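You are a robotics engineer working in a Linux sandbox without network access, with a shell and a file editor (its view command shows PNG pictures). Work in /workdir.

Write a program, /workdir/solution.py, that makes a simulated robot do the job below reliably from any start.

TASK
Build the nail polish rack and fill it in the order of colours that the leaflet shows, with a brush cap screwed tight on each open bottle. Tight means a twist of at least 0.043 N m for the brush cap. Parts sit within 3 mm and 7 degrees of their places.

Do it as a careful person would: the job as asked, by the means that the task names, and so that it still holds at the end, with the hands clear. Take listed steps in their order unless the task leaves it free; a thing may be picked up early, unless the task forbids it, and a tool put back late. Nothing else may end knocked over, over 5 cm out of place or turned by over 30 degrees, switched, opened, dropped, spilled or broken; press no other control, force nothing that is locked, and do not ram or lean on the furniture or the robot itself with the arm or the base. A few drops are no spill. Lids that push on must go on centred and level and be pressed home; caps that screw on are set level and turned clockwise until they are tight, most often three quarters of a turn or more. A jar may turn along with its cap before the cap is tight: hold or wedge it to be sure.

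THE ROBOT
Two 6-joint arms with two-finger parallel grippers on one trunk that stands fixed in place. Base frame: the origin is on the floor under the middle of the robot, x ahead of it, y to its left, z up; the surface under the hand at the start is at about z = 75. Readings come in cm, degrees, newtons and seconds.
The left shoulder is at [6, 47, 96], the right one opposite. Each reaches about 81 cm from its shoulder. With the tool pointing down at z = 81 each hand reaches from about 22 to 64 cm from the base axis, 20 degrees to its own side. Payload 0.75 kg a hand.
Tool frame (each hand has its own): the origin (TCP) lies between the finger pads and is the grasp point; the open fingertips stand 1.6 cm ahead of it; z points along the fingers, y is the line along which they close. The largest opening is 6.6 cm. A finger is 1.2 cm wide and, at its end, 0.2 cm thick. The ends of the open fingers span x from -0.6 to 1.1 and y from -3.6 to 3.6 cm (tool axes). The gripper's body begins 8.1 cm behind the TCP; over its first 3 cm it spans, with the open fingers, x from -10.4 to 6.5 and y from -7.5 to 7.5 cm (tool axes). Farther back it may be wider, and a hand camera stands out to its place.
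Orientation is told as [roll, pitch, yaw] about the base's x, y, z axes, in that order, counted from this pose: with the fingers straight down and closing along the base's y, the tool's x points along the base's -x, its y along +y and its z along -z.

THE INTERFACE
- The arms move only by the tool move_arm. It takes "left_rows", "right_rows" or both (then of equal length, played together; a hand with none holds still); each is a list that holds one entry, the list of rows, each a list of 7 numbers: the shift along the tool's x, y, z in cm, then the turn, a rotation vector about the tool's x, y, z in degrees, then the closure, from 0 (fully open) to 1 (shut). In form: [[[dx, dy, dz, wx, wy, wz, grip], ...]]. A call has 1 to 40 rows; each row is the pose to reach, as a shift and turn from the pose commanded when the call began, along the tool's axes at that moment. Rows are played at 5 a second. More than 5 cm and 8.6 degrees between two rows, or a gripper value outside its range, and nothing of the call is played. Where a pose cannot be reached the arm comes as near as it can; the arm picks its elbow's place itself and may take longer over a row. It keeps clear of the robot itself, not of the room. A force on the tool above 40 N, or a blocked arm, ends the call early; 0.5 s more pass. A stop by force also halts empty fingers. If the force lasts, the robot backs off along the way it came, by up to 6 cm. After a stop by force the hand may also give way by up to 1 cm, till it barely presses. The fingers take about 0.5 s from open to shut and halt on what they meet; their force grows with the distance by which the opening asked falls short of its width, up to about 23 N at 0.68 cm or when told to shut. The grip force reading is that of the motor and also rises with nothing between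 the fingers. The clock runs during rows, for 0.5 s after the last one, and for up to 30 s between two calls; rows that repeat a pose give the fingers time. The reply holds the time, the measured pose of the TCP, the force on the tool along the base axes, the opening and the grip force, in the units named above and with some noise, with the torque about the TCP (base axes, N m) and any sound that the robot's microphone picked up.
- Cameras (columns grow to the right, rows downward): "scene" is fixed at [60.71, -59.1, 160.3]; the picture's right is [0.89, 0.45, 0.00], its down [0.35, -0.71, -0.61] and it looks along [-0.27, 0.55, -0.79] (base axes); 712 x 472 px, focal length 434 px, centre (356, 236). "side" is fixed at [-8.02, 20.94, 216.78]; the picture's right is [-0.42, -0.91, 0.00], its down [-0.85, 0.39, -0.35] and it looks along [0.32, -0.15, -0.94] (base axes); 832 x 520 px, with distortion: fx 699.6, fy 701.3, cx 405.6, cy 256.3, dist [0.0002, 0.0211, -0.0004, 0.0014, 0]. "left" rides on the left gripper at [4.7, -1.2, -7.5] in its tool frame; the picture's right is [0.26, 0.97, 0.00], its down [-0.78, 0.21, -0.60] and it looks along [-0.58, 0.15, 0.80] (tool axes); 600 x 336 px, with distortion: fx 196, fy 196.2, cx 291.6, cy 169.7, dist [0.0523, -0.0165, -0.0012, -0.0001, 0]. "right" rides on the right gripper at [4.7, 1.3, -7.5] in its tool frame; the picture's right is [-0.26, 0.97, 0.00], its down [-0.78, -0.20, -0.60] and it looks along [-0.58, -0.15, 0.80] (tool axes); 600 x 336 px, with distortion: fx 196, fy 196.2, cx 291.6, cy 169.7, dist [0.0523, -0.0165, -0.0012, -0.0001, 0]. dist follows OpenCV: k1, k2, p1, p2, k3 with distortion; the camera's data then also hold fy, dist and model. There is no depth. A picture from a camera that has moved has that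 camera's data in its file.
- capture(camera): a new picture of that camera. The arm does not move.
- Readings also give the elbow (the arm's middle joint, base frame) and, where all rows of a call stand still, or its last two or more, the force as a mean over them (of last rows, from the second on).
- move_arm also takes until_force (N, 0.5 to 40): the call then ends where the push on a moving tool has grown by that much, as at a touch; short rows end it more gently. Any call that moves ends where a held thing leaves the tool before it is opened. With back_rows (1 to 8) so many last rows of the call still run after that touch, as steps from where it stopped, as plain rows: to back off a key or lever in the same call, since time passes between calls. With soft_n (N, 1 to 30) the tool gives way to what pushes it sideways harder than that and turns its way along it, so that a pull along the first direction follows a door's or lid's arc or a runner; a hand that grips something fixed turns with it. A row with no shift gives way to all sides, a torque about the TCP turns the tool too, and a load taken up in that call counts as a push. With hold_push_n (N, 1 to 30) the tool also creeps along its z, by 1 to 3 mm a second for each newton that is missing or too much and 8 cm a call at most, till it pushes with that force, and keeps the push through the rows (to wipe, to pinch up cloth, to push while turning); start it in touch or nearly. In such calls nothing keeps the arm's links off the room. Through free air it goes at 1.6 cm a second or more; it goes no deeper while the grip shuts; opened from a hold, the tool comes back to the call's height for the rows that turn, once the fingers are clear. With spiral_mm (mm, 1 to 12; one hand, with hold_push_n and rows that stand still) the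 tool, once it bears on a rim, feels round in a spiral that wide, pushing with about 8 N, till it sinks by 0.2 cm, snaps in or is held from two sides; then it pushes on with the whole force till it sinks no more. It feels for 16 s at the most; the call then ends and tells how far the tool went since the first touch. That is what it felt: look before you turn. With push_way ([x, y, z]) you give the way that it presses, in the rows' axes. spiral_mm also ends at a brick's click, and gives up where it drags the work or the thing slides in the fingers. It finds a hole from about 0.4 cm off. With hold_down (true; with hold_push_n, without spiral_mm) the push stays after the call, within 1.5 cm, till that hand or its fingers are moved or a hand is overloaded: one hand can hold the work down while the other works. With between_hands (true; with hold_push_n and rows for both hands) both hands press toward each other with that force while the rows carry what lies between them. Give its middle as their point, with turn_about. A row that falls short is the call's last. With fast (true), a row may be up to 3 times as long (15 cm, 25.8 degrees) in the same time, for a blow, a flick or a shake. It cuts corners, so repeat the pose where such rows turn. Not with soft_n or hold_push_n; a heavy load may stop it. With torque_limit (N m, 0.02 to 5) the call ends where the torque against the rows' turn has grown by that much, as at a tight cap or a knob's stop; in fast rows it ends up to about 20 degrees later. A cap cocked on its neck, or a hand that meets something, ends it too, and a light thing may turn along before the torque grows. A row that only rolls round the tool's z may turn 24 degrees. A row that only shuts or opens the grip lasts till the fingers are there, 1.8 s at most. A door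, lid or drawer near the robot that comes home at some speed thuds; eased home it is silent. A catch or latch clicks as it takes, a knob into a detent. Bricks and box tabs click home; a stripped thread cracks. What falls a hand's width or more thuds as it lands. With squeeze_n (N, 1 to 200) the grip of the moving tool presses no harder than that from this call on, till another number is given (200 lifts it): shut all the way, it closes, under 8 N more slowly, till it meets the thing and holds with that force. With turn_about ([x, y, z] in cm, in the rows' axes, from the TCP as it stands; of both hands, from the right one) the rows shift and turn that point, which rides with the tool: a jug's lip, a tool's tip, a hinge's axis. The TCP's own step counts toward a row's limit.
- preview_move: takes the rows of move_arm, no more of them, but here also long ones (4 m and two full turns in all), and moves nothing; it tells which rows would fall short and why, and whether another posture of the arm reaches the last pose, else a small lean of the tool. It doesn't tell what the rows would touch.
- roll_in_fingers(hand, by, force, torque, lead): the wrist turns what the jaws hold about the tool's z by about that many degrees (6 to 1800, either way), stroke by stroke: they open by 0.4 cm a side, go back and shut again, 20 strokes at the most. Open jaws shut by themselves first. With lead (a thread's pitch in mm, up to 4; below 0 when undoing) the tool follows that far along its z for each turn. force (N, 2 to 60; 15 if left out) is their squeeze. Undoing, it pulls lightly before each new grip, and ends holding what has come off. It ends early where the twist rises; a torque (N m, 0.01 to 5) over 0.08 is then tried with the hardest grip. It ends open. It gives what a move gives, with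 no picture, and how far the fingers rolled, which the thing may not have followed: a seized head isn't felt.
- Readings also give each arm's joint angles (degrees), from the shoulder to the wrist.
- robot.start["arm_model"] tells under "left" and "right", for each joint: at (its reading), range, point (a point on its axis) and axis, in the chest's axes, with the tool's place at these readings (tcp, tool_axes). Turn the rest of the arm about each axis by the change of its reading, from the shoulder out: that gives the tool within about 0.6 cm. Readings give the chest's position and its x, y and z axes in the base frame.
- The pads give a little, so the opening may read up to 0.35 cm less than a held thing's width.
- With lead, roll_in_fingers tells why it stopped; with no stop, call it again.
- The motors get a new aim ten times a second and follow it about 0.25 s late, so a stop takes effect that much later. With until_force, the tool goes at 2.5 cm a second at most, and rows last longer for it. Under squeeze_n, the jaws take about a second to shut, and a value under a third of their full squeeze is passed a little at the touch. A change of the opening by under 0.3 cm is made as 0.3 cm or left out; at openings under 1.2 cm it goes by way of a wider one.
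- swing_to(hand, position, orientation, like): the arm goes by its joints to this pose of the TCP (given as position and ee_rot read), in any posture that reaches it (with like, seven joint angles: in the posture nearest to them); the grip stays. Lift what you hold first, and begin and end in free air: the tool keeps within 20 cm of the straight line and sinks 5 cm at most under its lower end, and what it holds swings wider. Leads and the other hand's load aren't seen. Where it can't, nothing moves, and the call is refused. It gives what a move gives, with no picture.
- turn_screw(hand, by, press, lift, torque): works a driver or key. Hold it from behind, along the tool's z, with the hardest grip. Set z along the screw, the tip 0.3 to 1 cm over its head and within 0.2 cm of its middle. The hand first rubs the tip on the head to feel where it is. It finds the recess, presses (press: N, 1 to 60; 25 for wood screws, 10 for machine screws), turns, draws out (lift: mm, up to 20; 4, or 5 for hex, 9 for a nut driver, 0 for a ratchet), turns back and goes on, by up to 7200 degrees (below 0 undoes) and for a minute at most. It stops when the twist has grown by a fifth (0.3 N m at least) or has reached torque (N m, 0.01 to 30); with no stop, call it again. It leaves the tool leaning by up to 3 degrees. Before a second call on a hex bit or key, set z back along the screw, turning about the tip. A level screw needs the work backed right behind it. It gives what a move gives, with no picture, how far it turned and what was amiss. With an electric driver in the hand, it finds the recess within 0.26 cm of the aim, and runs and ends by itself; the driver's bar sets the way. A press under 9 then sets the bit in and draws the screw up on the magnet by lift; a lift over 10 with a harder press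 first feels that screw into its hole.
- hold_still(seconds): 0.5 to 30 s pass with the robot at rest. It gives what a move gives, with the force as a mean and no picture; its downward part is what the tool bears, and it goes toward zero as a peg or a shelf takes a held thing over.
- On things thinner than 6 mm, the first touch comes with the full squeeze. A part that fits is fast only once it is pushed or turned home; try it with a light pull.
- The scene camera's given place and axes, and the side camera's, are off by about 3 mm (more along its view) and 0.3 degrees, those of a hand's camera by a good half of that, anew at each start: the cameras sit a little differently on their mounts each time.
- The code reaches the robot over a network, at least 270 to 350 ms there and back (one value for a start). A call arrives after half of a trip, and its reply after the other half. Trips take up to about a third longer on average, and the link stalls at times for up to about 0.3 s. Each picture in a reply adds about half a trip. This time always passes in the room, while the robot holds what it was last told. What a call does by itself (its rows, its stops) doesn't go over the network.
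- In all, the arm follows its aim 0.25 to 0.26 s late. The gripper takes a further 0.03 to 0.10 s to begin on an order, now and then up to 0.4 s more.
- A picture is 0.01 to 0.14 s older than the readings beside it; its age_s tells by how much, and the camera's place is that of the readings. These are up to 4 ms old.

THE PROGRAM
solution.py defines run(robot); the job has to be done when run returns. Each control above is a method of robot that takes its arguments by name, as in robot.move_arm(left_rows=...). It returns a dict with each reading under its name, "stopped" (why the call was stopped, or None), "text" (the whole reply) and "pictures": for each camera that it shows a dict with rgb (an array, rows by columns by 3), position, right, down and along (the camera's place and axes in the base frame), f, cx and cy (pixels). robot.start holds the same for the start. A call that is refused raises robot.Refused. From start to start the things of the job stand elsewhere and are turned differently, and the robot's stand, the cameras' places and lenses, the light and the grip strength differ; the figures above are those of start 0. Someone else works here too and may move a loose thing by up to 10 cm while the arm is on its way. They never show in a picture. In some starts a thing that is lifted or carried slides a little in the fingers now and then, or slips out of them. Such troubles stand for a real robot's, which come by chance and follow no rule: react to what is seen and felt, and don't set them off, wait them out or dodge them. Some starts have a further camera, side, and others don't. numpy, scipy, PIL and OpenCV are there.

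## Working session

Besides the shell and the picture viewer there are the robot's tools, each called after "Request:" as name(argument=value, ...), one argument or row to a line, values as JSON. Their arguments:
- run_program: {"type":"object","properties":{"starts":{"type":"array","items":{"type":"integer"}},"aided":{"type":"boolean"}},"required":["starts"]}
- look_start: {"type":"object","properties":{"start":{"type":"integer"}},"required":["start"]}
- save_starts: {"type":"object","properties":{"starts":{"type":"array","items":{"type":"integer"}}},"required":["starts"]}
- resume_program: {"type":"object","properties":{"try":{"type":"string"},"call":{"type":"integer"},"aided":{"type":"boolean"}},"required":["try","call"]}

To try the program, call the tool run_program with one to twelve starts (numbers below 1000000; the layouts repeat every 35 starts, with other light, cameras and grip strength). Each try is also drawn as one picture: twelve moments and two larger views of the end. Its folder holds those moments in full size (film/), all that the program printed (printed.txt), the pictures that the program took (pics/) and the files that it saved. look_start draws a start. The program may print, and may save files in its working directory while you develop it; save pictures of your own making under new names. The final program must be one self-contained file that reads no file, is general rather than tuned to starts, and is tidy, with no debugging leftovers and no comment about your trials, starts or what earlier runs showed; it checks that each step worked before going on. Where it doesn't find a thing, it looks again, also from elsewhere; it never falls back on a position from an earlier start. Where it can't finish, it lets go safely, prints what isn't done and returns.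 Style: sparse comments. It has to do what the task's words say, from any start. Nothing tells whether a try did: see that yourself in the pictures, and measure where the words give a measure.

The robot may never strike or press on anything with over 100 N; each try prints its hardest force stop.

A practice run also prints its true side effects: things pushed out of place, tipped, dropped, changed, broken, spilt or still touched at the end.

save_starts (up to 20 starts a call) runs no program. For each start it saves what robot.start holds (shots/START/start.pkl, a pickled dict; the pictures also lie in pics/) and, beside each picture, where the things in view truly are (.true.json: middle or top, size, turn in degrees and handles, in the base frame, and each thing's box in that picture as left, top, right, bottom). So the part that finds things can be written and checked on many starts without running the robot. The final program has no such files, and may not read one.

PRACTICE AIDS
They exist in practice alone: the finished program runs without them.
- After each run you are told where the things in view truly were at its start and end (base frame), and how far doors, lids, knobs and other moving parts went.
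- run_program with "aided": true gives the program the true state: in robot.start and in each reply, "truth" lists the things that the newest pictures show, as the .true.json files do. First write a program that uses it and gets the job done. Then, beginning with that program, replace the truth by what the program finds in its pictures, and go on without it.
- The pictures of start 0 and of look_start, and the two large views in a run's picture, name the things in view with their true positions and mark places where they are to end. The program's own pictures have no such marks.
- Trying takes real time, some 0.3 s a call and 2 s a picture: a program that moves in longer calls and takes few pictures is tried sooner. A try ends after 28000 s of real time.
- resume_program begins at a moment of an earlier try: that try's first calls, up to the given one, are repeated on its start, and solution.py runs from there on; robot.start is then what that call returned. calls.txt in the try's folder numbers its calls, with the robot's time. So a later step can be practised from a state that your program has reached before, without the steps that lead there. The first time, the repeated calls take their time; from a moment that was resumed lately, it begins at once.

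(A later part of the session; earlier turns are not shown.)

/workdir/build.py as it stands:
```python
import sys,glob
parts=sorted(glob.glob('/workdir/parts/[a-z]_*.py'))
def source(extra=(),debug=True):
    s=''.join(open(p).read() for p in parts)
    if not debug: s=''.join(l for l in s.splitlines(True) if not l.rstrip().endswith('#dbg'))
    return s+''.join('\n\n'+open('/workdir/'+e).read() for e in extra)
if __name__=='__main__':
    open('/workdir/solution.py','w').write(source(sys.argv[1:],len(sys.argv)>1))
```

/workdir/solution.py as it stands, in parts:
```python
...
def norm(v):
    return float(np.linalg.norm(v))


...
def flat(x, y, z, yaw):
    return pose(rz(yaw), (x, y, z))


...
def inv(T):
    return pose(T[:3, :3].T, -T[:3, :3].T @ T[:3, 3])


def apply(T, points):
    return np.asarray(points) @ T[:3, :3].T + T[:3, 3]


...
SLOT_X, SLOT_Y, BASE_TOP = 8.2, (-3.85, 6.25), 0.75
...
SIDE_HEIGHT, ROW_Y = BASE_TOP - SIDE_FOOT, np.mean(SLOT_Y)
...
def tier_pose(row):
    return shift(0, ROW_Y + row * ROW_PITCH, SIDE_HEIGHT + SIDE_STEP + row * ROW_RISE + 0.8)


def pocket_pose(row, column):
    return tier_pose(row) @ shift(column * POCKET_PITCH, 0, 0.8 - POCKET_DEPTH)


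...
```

```bash
cd /workdir; cat parts/i_plan.py | grep -v '#dbg$'; sed -n 1,224p parts/g_world.py | grep -v '#dbg$' | grep -n -A42 "def route\|def go"
```

```text
# ---------------------------------------------------------------- choosing grasps

MOST_TILT = 62


class Grasps:
    """Ways to pinch a thing: tool poses in its frame, with widths and costs. A rough grasp does not lie flat on it."""

    def __init__(self, shape, found, rough=False):
        self.T, self.width, self.cost, self.round = (np.array([f[k] for f in found]) for k in range(4))
        self.own, self.checked, self.rough = Solids([(pose(), shape.solids)]), {}, rough

    def fits(self, k):
        if k not in self.checked:
            self.checked[k] = self.own.distance(apply(self.T[k], gripper_skin(self.width[k] + 0.7)), 0.3).min() > 0.1
        return self.checked[k]


def leaning(closing, tilt):
    """Turn of a tool that closes along a level heading and leans about it."""
    pointing = turn(heading(closing) * tilt) @ -UP
    return frame(pointing, cross(heading(closing), pointing))


def pinches(shape, *families):
    return Grasps(shape, [(pose(leaning(closing, tilt), point) @ shift(-PAD_X, 0, depth - TIP), width, cost, len(closings) > 4)
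                          for point, depth, width, closings, leans, cost in families for closing in closings for tilt in leans])


def rough_grasps(world, thing):
    """Any way to get the fingers round a thing that lies where no clean grasp is to be had."""
    T, found = resting(world, thing), []
    skin = apply(T, np.vstack([skin_of(s, 0.25) for s in thing.shape.solids]))
    middle, axis = apply(T, thing.shape.solids[0, :3]), T[:3, thing.shape.solids[0, 3:6].argmax()]
    above, length = middle[2] - skin[:, 2].min(), thing.shape.solids[0, 3:6].max()
    across = np.arctan2(axis[1], axis[0]) / RAD + 90
    alongs = (0, -0.6, 0.6) + (-1.6, -2.1) * (thing.kind == 'cap')
    for along, skew, tilt, roll in itertools.product(alongs, ALL_ROUND, tilts(60, 12), (0, -12, 12, -24, 24)):
        R, point = leaning(across + skew, tilt) @ rx(roll), middle + along * length * axis
        points = (skin - point) @ R
        sides = points[np.abs(points[:, 0]) < 0.9, 1]
        width = np.ptp(sides)
        depth = min(0.9, (above - 0.15 - 0.5 * abs(R[2, 0]) - (width / 2 + 0.6) * abs(R[2, 1])) / max(-R[2, 2], 0.1))
        if width < OPEN - 0.7 and depth > 0.1:
            tool = pose(R, point) @ shift(-PAD_X, (sides.min() + sides.max()) / 2, depth - TIP)
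            askew = abs(wrap(skew, 180))
            found.append((inv(T) @ tool, width, 2 * np.sin(2 * askew * RAD) ** 2 + askew / 90 + abs(along) + 0.9 - depth, False))
    return Grasps(thing.shape, found, rough=True)


def tilts(most, step=7.5):
    return np.arange(-most, most + (most < 180), step)


BODY_GRASPS = [((0, 0, z), 0.7, 2 * BODY_HALF, SQUARE, tilts(180), cost) for z, cost in ((2.1, 0), (2.55, 0.1), (3.0, 0.4))]
GRASPS = {
    SIDE: pinches(SIDE, *[((0, y, z), 0.9, 0.6, (0, 180), tilts(60), cost)
                          for y, z, cost in ((0.6, -1.0, 0), (2.2, -0.8, 0.2), (-1, -1.2, 0.4), (4, 0.6, 0.6))]),
    TIER: pinches(TIER, *[((x, 0, 0.3), 0.65, 4.2, (90, 270), tilts(60), 0.3 * abs(x)) for x in (0, -1.5, 1.5, -3, 3, -4.8, 4.8)]),
    BOTTLE[False]: pinches(BOTTLE[False], *BODY_GRASPS, ((0, 0, 4.4), 0.35, 2 * NECK_RADIUS, ALL_ROUND, tilts(180, 15), 2.5)),
    BOTTLE[True]: pinches(BOTTLE[True], *BODY_GRASPS, *[((0, 0, 5.3), depth, 1.7, ALL_ROUND, tilts(180, 15), cost)
                                                        for depth, cost in ((0.8, 0.8), (0.35, 1.3))]),
    CAP: pinches(CAP, *[((0, 0, z), depth, 1.7, ALL_ROUND, tilts(180), cost) for z, depth, cost in
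                        ((1.8, 0.9, 0), (1.8, 0.6, 0.15), (1.8, 0.3, 0.6), (2.8, 0.45, 1.2), (0.7, 0.45, 1.5))])}
SKIN_MARGIN = np.minimum(0.08 + 0.05 * (TIP - gripper_skin(0)[:, 2]), 0.8)


def way_out(T):
    """Upward, but between the fingers."""
    return unit(UP - T[2, 1] * T[:3, 1])


def backed(T, height):
    return shift(height * way_out(T)) @ T


def clearance(solids, T, opening):
    """The room that the hand has at T and on its way there."""
    skin = apply(T, gripper_skin(opening))
    room = (solids.distance(skin, 1.4) - SKIN_MARGIN).min()
    for height in (0.9, 2.0, 4.0):
        if room > -0.3:
            room = min(room, (solids.distance(skin + height * way_out(T), 1.4) - SKIN_MARGIN).min())
    return room


class Station:
    """A pose of a thing, with what it costs to take it there, or to let it go at a goal."""

    def __init__(self, grasps, solids, T=None, goal=None):
        T, weight = (goal.T, 1.0 if goal.mouths else 0.5) if goal else (T, 0.5)
        self.T, self.solids, self.taking, self.goal = T, solids, goal is None, goal
        self.grasps, self.costs, self.rooms = grasps, {}, {}
        self.tools = T @ self.grasps.T
        tilt = np.arccos(np.clip(-self.tools[:, 2, 2], -1, 1)) / RAD
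        self.least = np.where(tilt < MOST_TILT, weight * (tilt / 40) ** 2 + (self.tools[:, 2, 1] / 0.35) ** 2, np.inf)

    def opening(self, k):
        """The best opening for a grasp and the room that it leaves."""
        if k not in self.rooms:
            best = (-np.inf, 0)
            for extra in (1.8, 1.2, 0.8) if self.taking else (1.2, 0.7):
                opening = min(self.grasps.width[k] + extra, OPEN)
                inside = extra / 2 - (0.25 if self.taking else 0)
                if inside > best[0]:
                    best = max(best, (min(clearance(self.solids, self.tools[k], opening), inside), opening))
            self.rooms[k] = best
        return self.rooms[k]

    def cost(self, arm, k):
        if (arm, k) not in self.costs:
            self.costs[arm, k] = self.least[k] + self.strain(arm, k)
        return self.costs[arm, k]

    def strain(self, arm, k):
        q = arm.solve(self.tools[k])
        reach, bold = joint_room(q), self.grasps.rough
        if reach < -6 * (bold and self.taking) or joint_room(arm.solve(backed(self.tools[k], 5))) < -3 or not self.grasps.fits(k):
            return np.inf
        room = self.opening(k)[0]
        if room < -0.15 - 0.15 * bold or self.solids.distance(forearm_skin(arm, q)).min() < 1.5:
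            return np.inf
        # A stretched arm is clumsy.
        stretch = max(0, (44 + BEND - q[2]) / 15) ** 2 * (1 if self.goal and self.goal.mouths else 0.3)
        return max(0, 1 - reach / 14) ** 2 * 1.5 + max(0, 1 - room / 0.4) ** 2 * 1.5 + stretch


class Leg:
    """One carry: which hand takes a thing how, and where it sets it down."""

    def __init__(self, cost=np.inf, arm=None, k=None, start=None, end=None):
        self.cost = self.total = cost
        self.arm, self.k, self.start, self.end = arm, k, start, end


def best_leg(world, start, ends, bound=np.inf, shunned=()):
    least = np.array([start.least + end.least + start.grasps.cost for end in ends])
    best = Leg(bound)
    for index in np.argsort(least, None):
        e, k = divmod(int(index), least.shape[1])
        if least[e, k] >= best.cost:
            break
        for arm in world.arms.values():
            cost = start.grasps.cost[k] + start.cost(arm, k)
            cost += sum(1.5 for hand, T in shunned if hand is arm and gap(T, start.tools[k])[1] < 25)
            if cost + ends[e].least[k] < best.cost:
                cost += ends[e].cost(arm, k)
                if cost < best.cost:
                    best = Leg(cost, arm, k, start, ends[e])
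    return best


# ---------------------------------------------------------------- places

SIDE_HEIGHT, ROW_Y = BASE_TOP - SIDE_FOOT, np.mean(SLOT_Y)
CAP_REST, EXTRA_LEG = 0.68, 2.5


class Place:
    """Where a thing is to go. Its point lead meets a rim at each of the heights in mouths."""

    def __init__(self, holder, local, lead=(0, 0, 0), mouths=(), sway=0.0, twirl=0.0, slack=0.3, final=True):
        self.holder, self.local, self.lead, self.mouths = holder, local, np.array(lead, float), mouths
        self.sway, self.twirl, self.slack, self.final = sway, twirl, slack, final

    @property
    def T(self):
        return self.local if self.holder is None else self.holder.T @ self.local

    def offset(self, thing, point=None):
        point = self.lead if point is None else point
        return apply(thing.T, point) - apply(self.T, point)

    def rise(self, thing):
        """How far any part of the thing stands above where it belongs."""
        ends = thing.shape.skin * (0, 0, 1) if thing.kind == 'cap' else thing.shape.skin
        return self.offset(thing, ends)[:, 2].max()

    def holds(self, thing, leeway=0.2):
        ends = np.array([self.lead, thing.shape.solids[0, :3]]) if thing.kind == 'cap' else thing.shape.skin
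        return np.linalg.norm(self.offset(thing, ends)[:, :2], axis=1).max() < 0.9 and -1.2 < self.rise(thing) < self.slack + leeway


def tier_pose(row):
    return shift(0, ROW_Y + row * ROW_PITCH, SIDE_HEIGHT + SIDE_STEP + row * ROW_RISE + 0.8)


def pocket_pose(row, column):
    return tier_pose(row) @ shift(column * POCKET_PITCH, 0, 0.8 - POCKET_DEPTH)


def side_place(holder, local, final=True):
    return Place(holder, local, (0, 0, -4.4), [1.0], 0.12, 3, final=final)


def side_places(base, x):
    return [side_place(base, shift(x, ROW_Y, SIDE_HEIGHT))]


def side_stands(world, side):
    """The ways in which a side can stand in a free holder of its tray, or in a free slot of the base."""
    stands = [(world.all('tray')[0], flat(x, y, 4.5, yaw)) for x, y in HOLDERS for yaw in (-90, 90)]
    stands += [(world.all('base')[0], flat(x, ROW_Y, SIDE_HEIGHT, yaw)) for x in both(SLOT_X) for yaw in (0, 180)]
    others = [t for t in world.all('side') if t is not side]
    return [(holder, local) for holder, local in stands if all(norm(t.at - apply(holder.T, local[:3, 3])) > 4 for t in others)]


def tier_places(base, row):
    return [Place(base, tier_pose(row) @ pose(rz(a)), (0, 0, -0.8), [TAB_HEIGHT], 0.15, 6) for a in (0, 180)]


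def bottle_places(tier, row, column):
    pocket = inv(tier.place.local) @ pocket_pose(row, column)
    return [Place(tier, pocket @ pose(rz(a)), mouths=[POCKET_DEPTH], twirl=20) for a in SQUARE]


def cap_places(bottle):
    mouths = np.array([NECK_TOP - BRUSH_TIP, NECK_TOP]) - CAP_SEAT - CAP_REST
    return [Place(bottle, flat(0, 0, CAP_SEAT + CAP_REST, a), (0, 0, BRUSH_TIP), list(mouths), slack=0.65) for a in ALL_ROUND]


def levelled(R):
    """The nearest orientation with one axis upright."""
    k = np.abs(R[2]).argmax()
    axis = R[:, k] * np.sign(R[2, k])
    return turn(unit(cross(axis, UP)) * angle(axis, UP)) @ R


def rest_places(world, thing, count=7, hanging=False):
    """Groups of like places at which a thing can be set down on the way, in the open;
    or at which it can be let go just as it is hanging in the fingers."""
    if thing.kind == 'side' and not hanging:
        return [[side_place(holder, local, False)] for holder, local in side_stands(world, thing)]
    middle = thing.shape.solids[0, :3]
    skin = thing.shape.skin - middle
    others = Solids([(t.T, t.shape.solids[t.kind == 'tray':]) for t in world.things if t is not thing]
                    + world.kept_free + [(pose(), ROOM[1:])])
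    spots = patch(world.middle, (-14, 12), (-42, 42), 1.0, TABLE + 1).reshape(-1, 3)
    level = np.ptp(ground(world, spots[:, None] + 2.4 * np.array([heading(a) for a in ALL_ROUND])), axis=1) == 0
    worth = others.distance(spots, np.linalg.norm(skin, axis=1).max() + 4)
    worth = np.where((worth > 2.8) & level, worth, -np.inf) - 0.04 * np.linalg.norm(spots - world.all('base')[0].at, axis=1)
    upright = [[rz(a + b) for b in SQUARE] for a in (0, 30, 60)] * (thing.kind == 'bottle')
    lying = [[rz(a) @ levelled(thing.T[:3, :3])] for a in range(0, 360, 45)]
    if thing.kind != 'tier' and abs(thing.T[2, 2]) > 0.7:
        lying = [] if upright else [[rz(a) @ ry(90) @ rz(b) for b in ALL_ROUND] for a in range(0, 360, 90)]
    if hanging:
        upright, lying = [], [[leaning(a, tilt) @ thing.local[:3, :3]] for a in range(0, 360, 45) for tilt in tilts(45, 15)]
        skin = np.vstack([skin, apply(inv(thing.local), both_fingers(FINGER_SKIN[:12], thing.holder.width + 1)) - middle])
    groups = []
    for _ in range(count):
        if worth.max() > -np.inf:
            spot = spots[worth.argmax()]
            far = np.linalg.norm(spots - spot, axis=1)
            worth -= np.where(far < 4, np.inf, np.maximum(0, 1 - far / 14) * 6)
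            for group in upright + lying:
                hull = skin @ group[0].T + spot
                lift = UP * (ground(world, hull) - hull[:, 2]).max()
                if np.ptp(ground(world, hull)) == 0 and hull[:, 0].min() > world.edge + 2 and others.distance(hull + lift).min() > 0.9:
                    groups.append([Place(None, pose(R, spot + lift) @ shift(-middle), middle, slack=0.8, final=False) for R in group])
    return groups


def resting(world, thing):
    """The pose of a thing, lifted out of the ground."""
    hull = apply(thing.T, thing.shape.skin)
    return shift(0, 0, max(0, (ground(world, hull) - hull[:, 2]).max()) * (thing.kind in ('bottle', 'cap'))) @ thing.T


def plan(world, thing, places=(), shunned=(), directly=False, ignoring=()):
    """The first leg of the cheapest way to one of the places; with no places, to a free spot."""
    solids, grasps = world.obstacles(without=[thing, *ignoring]), GRASPS[thing.shape]
    start, ends = Station(grasps, solids, resting(world, thing)), [Station(grasps, solids, goal=place) for place in places]
    best = best_leg(world, start, ends, shunned=shunned) if ends else Leg()
    if directly or best.cost < EXTRA_LEG + 1.5:
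        return best
    for group in rest_places(world, thing):
        first = best_leg(world, start, [Station(grasps, solids, goal=place) for place in group], best.total - EXTRA_LEG, shunned)
        if first.arm:
            left = best.total - EXTRA_LEG - first.cost
            second = best_leg(world, Station(grasps, solids, group[0].T), ends, min(left, 15)).cost if ends else 0
            first.total = first.cost + EXTRA_LEG + second + (abs(group[0].T[2, 2]) < 0.7) * (thing.kind == 'bottle')
            if first.total < best.total:
                best = first
    return best


def ends_for_held(world, arm, places):
    """What it costs to let go at these places, with the thing as it now lies in the fingers."""
    grasps = Grasps(arm.held.shape, [(inv(arm.held.local), arm.width + 0.1, 0, False)])
    grasps.checked[0], solids = True, world.obstacles(without=[arm.held])
    ends = [Station(grasps, solids, goal=place) for place in places]
    return [Leg(end.cost(arm, 0), arm, 0, None, end) for end in ends]


def plan_fetch(world, thing, shunned=()):
    """A leg that brings a thing into the open with a rough grasp, the same side up."""
    solids, grasps = world.obstacles(without=[thing]), rough_grasps(world, thing)
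    up = levelled(thing.T[:3, :3])[2]
    ends = [Station(grasps, solids, goal=place) for place, *_ in rest_places(world, thing) if place.T[2, :3] @ up > 0.99]
    return best_leg(world, Station(grasps, solids, resting(world, thing)), ends, shunned=shunned) if ends else Leg()
91:    def route(self, arm, goal):
92-        """Joint angles to go through so that the arm and what it holds stay clear of everything, or None."""
93-        solids = self.obstacles(arm, [arm.held])
94-        points = gripper_skin(arm.width)[::2]
95-        if arm.held:
96-            points = np.vstack([points, apply(arm.held.local, arm.held.shape.skin)])
97-
98-        def room(q):
99-            skin = arm_skin(arm, q, points)
100-            over_table = (arm.pose_of(q)[0, 3] - self.edge) / 2 if arm.held else 3.0
101-            return min(solids.distance(skin, 3.0).min(), over_table)
102-
103-        ends = [(arm.pose_of(q)[:3, 3], min(room(q), 2.5) - 0.25) for q in (arm.q, goal)]
104-
105-        def shortfall(a, b):
106-            far, turned = gap(forward(a), forward(b))
107-            worst = 0.0
108-            for s in np.linspace(0, 1, int(max(far / 1.5, turned / 8, np.abs(b - a).max() / 8)) + 3)[1:]:
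109-                q = a + (b - a) * s
110-                at = arm.pose_of(q)[:3, 3]
111-                worst = max(worst, min(2.5, *(least + 0.25 * norm(at - p) for p, least in ends)) - room(q))
112-            return worst
113-
114-        low, high = sorted(p[2] for p, _ in ends)
115-        best = (np.inf, None)
116-        levels = (low + 3, high + 3, high + 6, high + 10, high + 15, high + 22, high + 30)
117-        for back, level in [(0, None), *itertools.product((0, 8, 16), levels)]:
118-            stops = [arm.q, goal]
119-            if level is not None:
120-                stops[1:1] = [self.raised(arm, q, max(level - p[2], 0), back) for q, (p, _) in zip(stops, ends)]
121-            worst = max(shortfall(a, b) for a, b in zip(stops, stops[1:]))
122-            if worst < best[0]:
123-                best = (worst, stops[1:])
124-            if worst == 0:
125-                break
126-        return best[1] if best[0] < 1.5 else None
127-
128:    def go(self, arm, goal, speed=1.0):
129-        q = goal if goal.ndim == 1 else arm.solve(goal)
130-        if joint_room(q) < -5:
131-            raise Failed('a pose is out of reach')
132-        if np.abs(q - arm.q).max() < 0.3:
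133-            return
134-        other = arm.other
135-        stops = self.route(arm, q) if self.apart(arm, q) > 3 else None
136-        if stops is None and not self.parked(other):
137-            self.park(other)
138-        stops = stops or self.route(arm, q)
139-        if stops is None:
140-            raise Failed('there is no free way')
141-        if arm.sweep(stops, speed)['stopped']:
142-            raise Failed('the arm was stopped on its way')
143-
144-    def apart(self, arm, q):
145-        """How far the arm would be from the other one."""
146-        return Solids(self.body_of(arm.other)).distance(arm_skin(arm, q, gripper_skin(arm.width)), 8).min()
147-
148-    def parked(self, arm):
149-        return np.abs(arm.q - PARKED[arm.name]).max() < 6
150-
151-    def park(self, arm):
152-        if not self.parked(arm):
153-            stops = self.route(arm, PARKED[arm.name])
154-            if stops is None or arm.sweep(stops)['stopped']:
155-                raise Failed('an arm cannot be drawn back')
156-
157-    def open_up(self, arm):
158-        """Open the fingers wide, once they are clear of everything."""
159-        if arm.grip > 0:
160-            if self.obstacles(arm).distance(apply(arm.T, gripper_skin(OPEN))).min() < 1.5:
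161-                self.go(arm, self.raised(arm, arm.q, 8))
162-            arm.open_to(OPEN)
163-
164-    def viewpoint(self, arm, solids, target, distance, direction, roll, room=3.0):
165-        """Joint angles that put the arm's camera at a distance and direction from a point, or None."""
166-        ray = -unit(np.asarray(direction, float))
167-        away = unit((target - SHOULDER[arm.name]) * (1, 1, 0))
168-        aim = frame(np.array([-0.4, -0.14 * np.sign(arm.eye[1, 3]), 1]), -EX)
169-        R = frame(ray, away + 0.3 * UP) @ rz(roll) @ aim.T
170-        q = arm.solve(pose(R, target - distance * ray - R @ arm.eye[:3, 3]))
```

View /workdir/v/a.png

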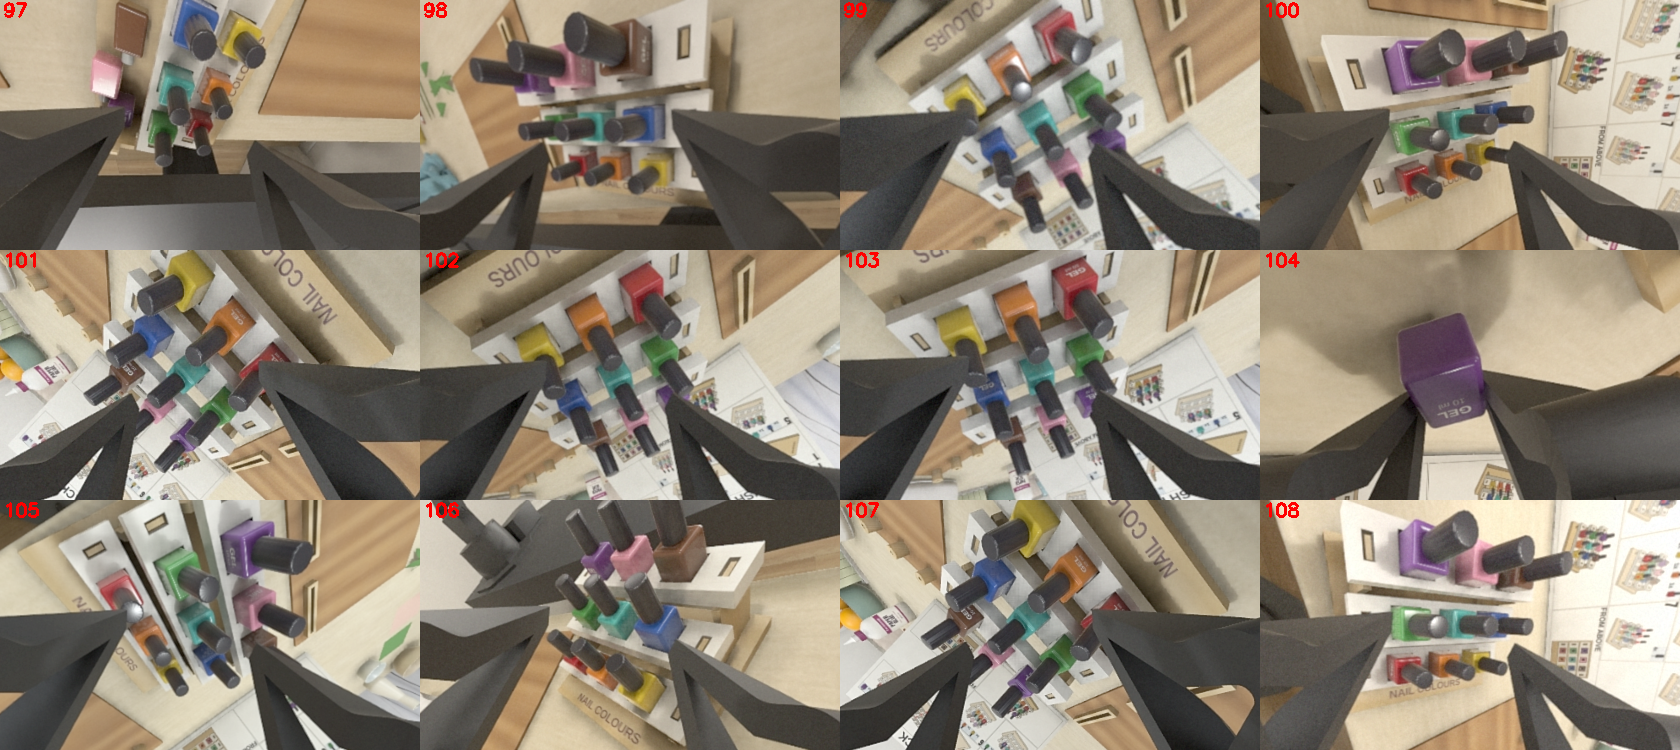

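View /workdir/runs/057_start104/film.png

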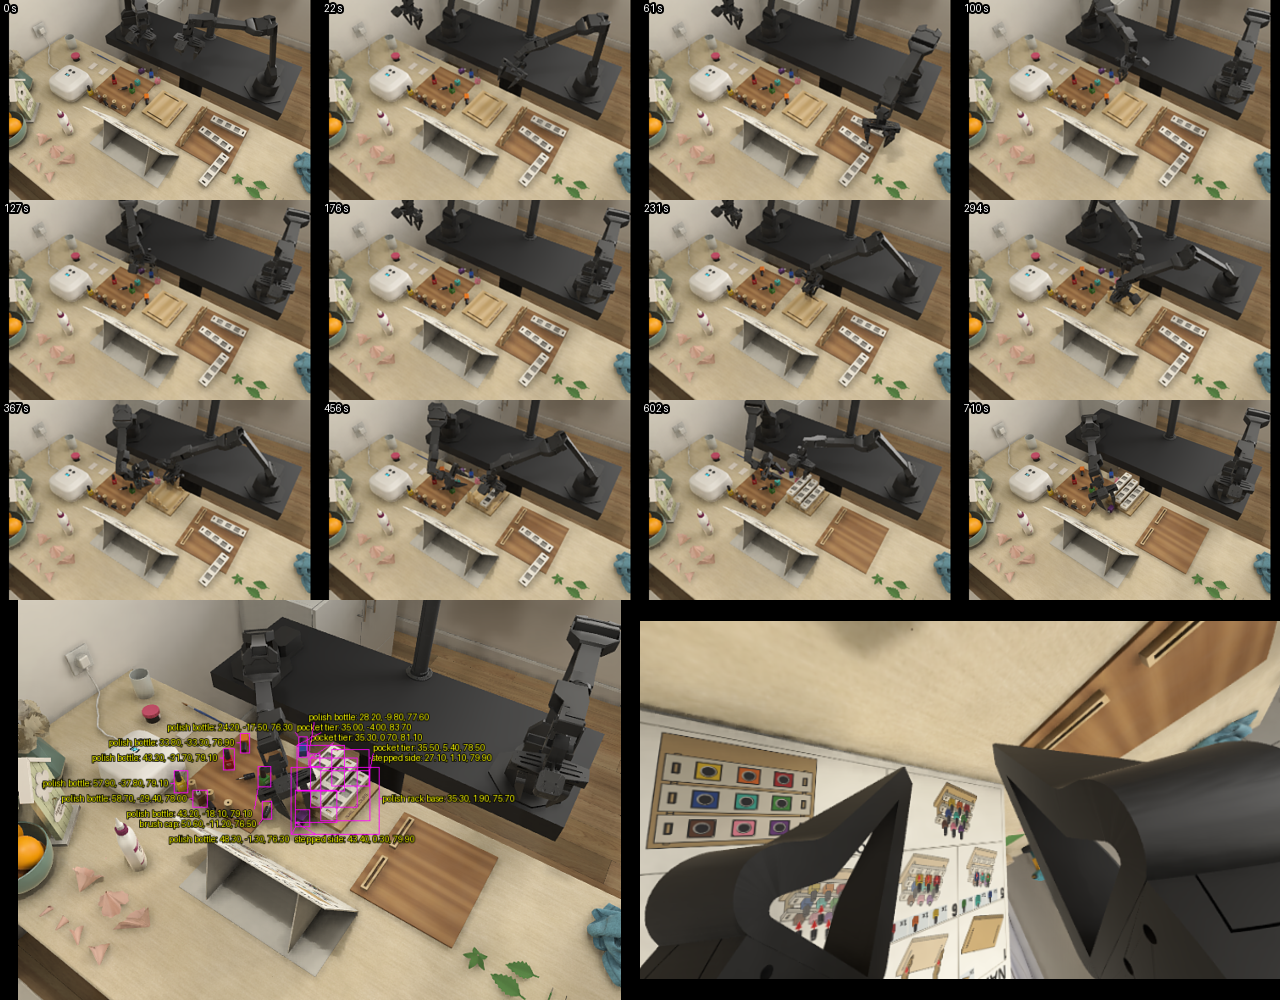

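View /workdir/runs/057_start97/film.png

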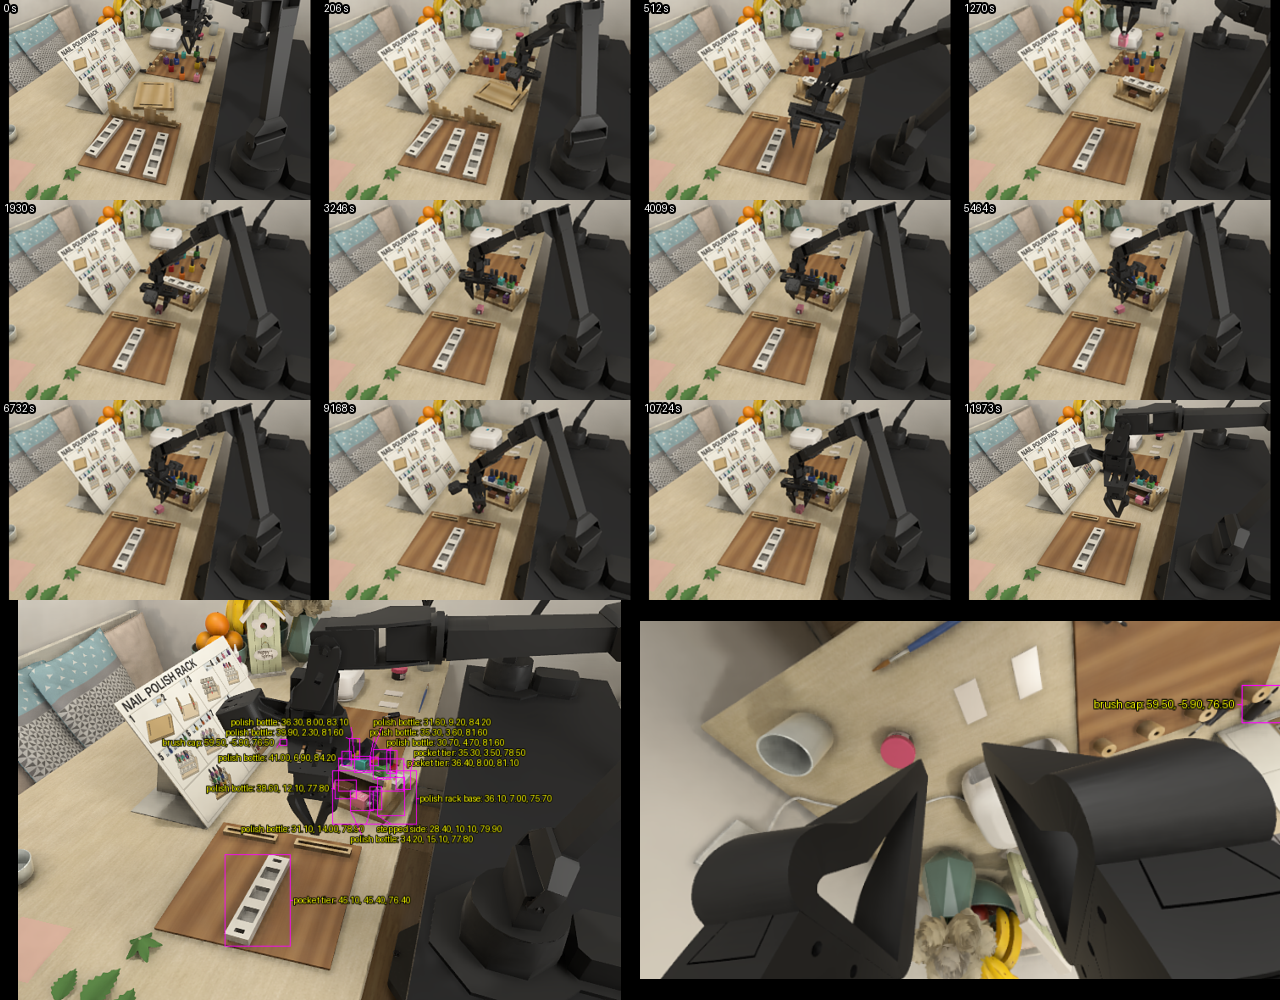

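```bash
cd /workdir; cmp solution.py final_0335.py && echo same-as-tested; cat > v/w8.py <<'EOF'
from lib import *
R={98:((30.2,-4.6,-104),[(29.4,-12.8,-104),(33.3,3.1,-104)],[(26.7,-3.7,-104),(31.4,-4.8,76),(35.9,-6.0,76)],[(27.8,.9,76),(26.8,-3.7,75),(25.5,-8.3,-14),(32.6,-.2,76),(31.4,-4.8,72),(30.2,-9.4,165),(37.1,-1.3,163),(35.9,-6,-18),(34.7,-10.6,-18)]),
99:((30.6,2.3,-100),[(30.3,-6,-100),(33.2,10.2,-100)],[(27.1,2.8,-100),(31.7,2.1,-100),(36.4,1.2,80)],[(27.9,7.6,79),(27.1,2.9,-100),(26.3,-1.9,-101),(32.6,6.8,169),(31.7,2,79),(30.9,-2.6,170),(37.2,6,77),(36.4,1.2,76),(35.6,-3.5,-12)]),
100:((35.1,.1,2),[(43.2,1.6,2),(26.8,1,2)],[(35.2,-3.4,-178),(35,1.3,2),(34.8,6,2)],[(30.3,-3.6,2),(35.1,-3.5,2),(40,-3.2,-88),(30.1,1.1,-88),(34.9,1.3,89),(39.7,1.4,-178),(30.1,5.8,-178),(34.8,6,92),(39.6,6.2,-1)]),
101:((31,-1.3,-96),[(31.3,-9.5,-96),(33,6.8,-96)],[(27.5,-.9,-96),(32.2,-1.4,-96),(36.9,-1.8,84)],[(28.1,3.8,-96),(27.6,-.8,-96),(27,-5.7,81),(32.6,3.3,174),(32.2,-1.4,-10),(31.6,-6.1,84),(37.4,2.9,-10),(36.9,-1.8,174),(36.3,-6.6,-100)]),
102:((31.5,4.4,-109),[(35.3,11.7,-109),(30,-3.8,-109)],[(28.2,5.5,71),(32.6,4,71),(37.1,2.4,-109)],[(29.7,10,71),(28.3,5.5,161),(26.7,.9,-20),(34.2,8.5,-19),(32.6,4,-23),(31.1,-.6,160),(38.7,7,157),(37.1,2.4,67),(35.5,-2.1,157)]),
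103:((32.2,9.3,-112),[(36.4,16.4,-112),(30.3,1.2,-112)],[(29,10.6,68),(33.3,8.9,-112),(37.7,7,68)],[(30.8,15.1,-112),(29,10.6,-22),(27.1,6.2,158),(35.1,13.3,-22),(33.3,8.9,65),(31.6,4.4,-112),(39.5,11.5,-115),(37.7,7,155),(35.9,2.6,154)]),
105:((35.3,4.2,-5),[(43.6,4.7,-5),(27.2,6,-5)],[(35,.6,175),(35.4,5.4,175),(35.8,10.1,175)],[(30.1,1,-5),(35,.7,84),(39.7,.2,-5),(30.7,5.9,175),(35.4,5.4,82),(40.3,4.9,85),(31,10.5,-8),(35.8,10.1,-98),(40.6,9.6,82)]),
106:((31.3,.8,73),[(27.7,-6.6,73),(32.5,9,73)],[(34.7,-.1,73),(30.1,1.2,73),(25.6,2.6,73)],[(33.3,-4.7,-16),(34.6,-.2,74),(36.1,4.5,-107),(28.8,-3.4,-107),(30.2,1.3,-108),(31.5,5.8,-17),(24.2,-2,69),(25.6,2.6,-111),(27,7.1,-111)]),
107:((30.8,-.9,-99),[(30.6,-9.2,-99),(33.2,7,-99)],[(27.2,-.3,-99),(31.9,-1.1,-99),(36.5,-1.8,-99)],[(28,4.4,-99),(27.3,-.4,-100),(26.5,-5,-10),(32.6,3.6,-9),(31.9,-1.1,-12),(31,-5.9,171),(37.2,2.9,-100),(36.5,-1.8,-103),(35.7,-6.6,-102)]),
108:((35.7,1,-8),[(43.9,.9,-8),(27.7,3.4,-8)],[(35.2,-2.5,-9),(35.8,2.1,-9),(36.5,6.8,171)],[(30.5,-1.7,-99),(35.2,-2.4,81),(39.9,-3.3,-9),(31,2.8,-9),(35.8,2.1,78),(40.5,1.4,171),(31.7,7.6,78),(36.5,6.8,78),(41.2,6.1,168)])}
for k,(b,s,t,bo) in R.items():
    B=flat(b[0],b[1],0,b[2]); e=[];a=[]
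    want=[None,None]+[tier_pose(r)[:2,3] for r in (-1,0,1)]+[pocket_pose(r,c)[:2,3] for r in (-1,0,1) for c in (-1,0,1)]
    for p,w in zip(s+t+bo,want):
        q=apply(inv(B),np.array([p[0],p[1],0.]))[:2]
        e.append(norm(q-(w if w is not None else (np.sign(q[0])*SLOT_X,ROW_Y)))); a.append(abs((p[2]-b[2]+45)%90-45))
    print(k,'worst %.1f mm %d deg'%(10*max(e),max(a)))
EOF
./py v/w8.py
```

```text
same-as-tested
98 worst 1.8 mm 4 deg
99 worst 1.2 mm 4 deg
100 worst 1.7 mm 3 deg
101 worst 1.6 mm 4 deg
102 worst 1.2 mm 4 deg
103 worst 0.9 mm 4 deg
105 worst 1.7 mm 3 deg
106 worst 1.6 mm 4 deg
107 worst 2.4 mm 4 deg
108 worst 1.8 mm 4 deg
```

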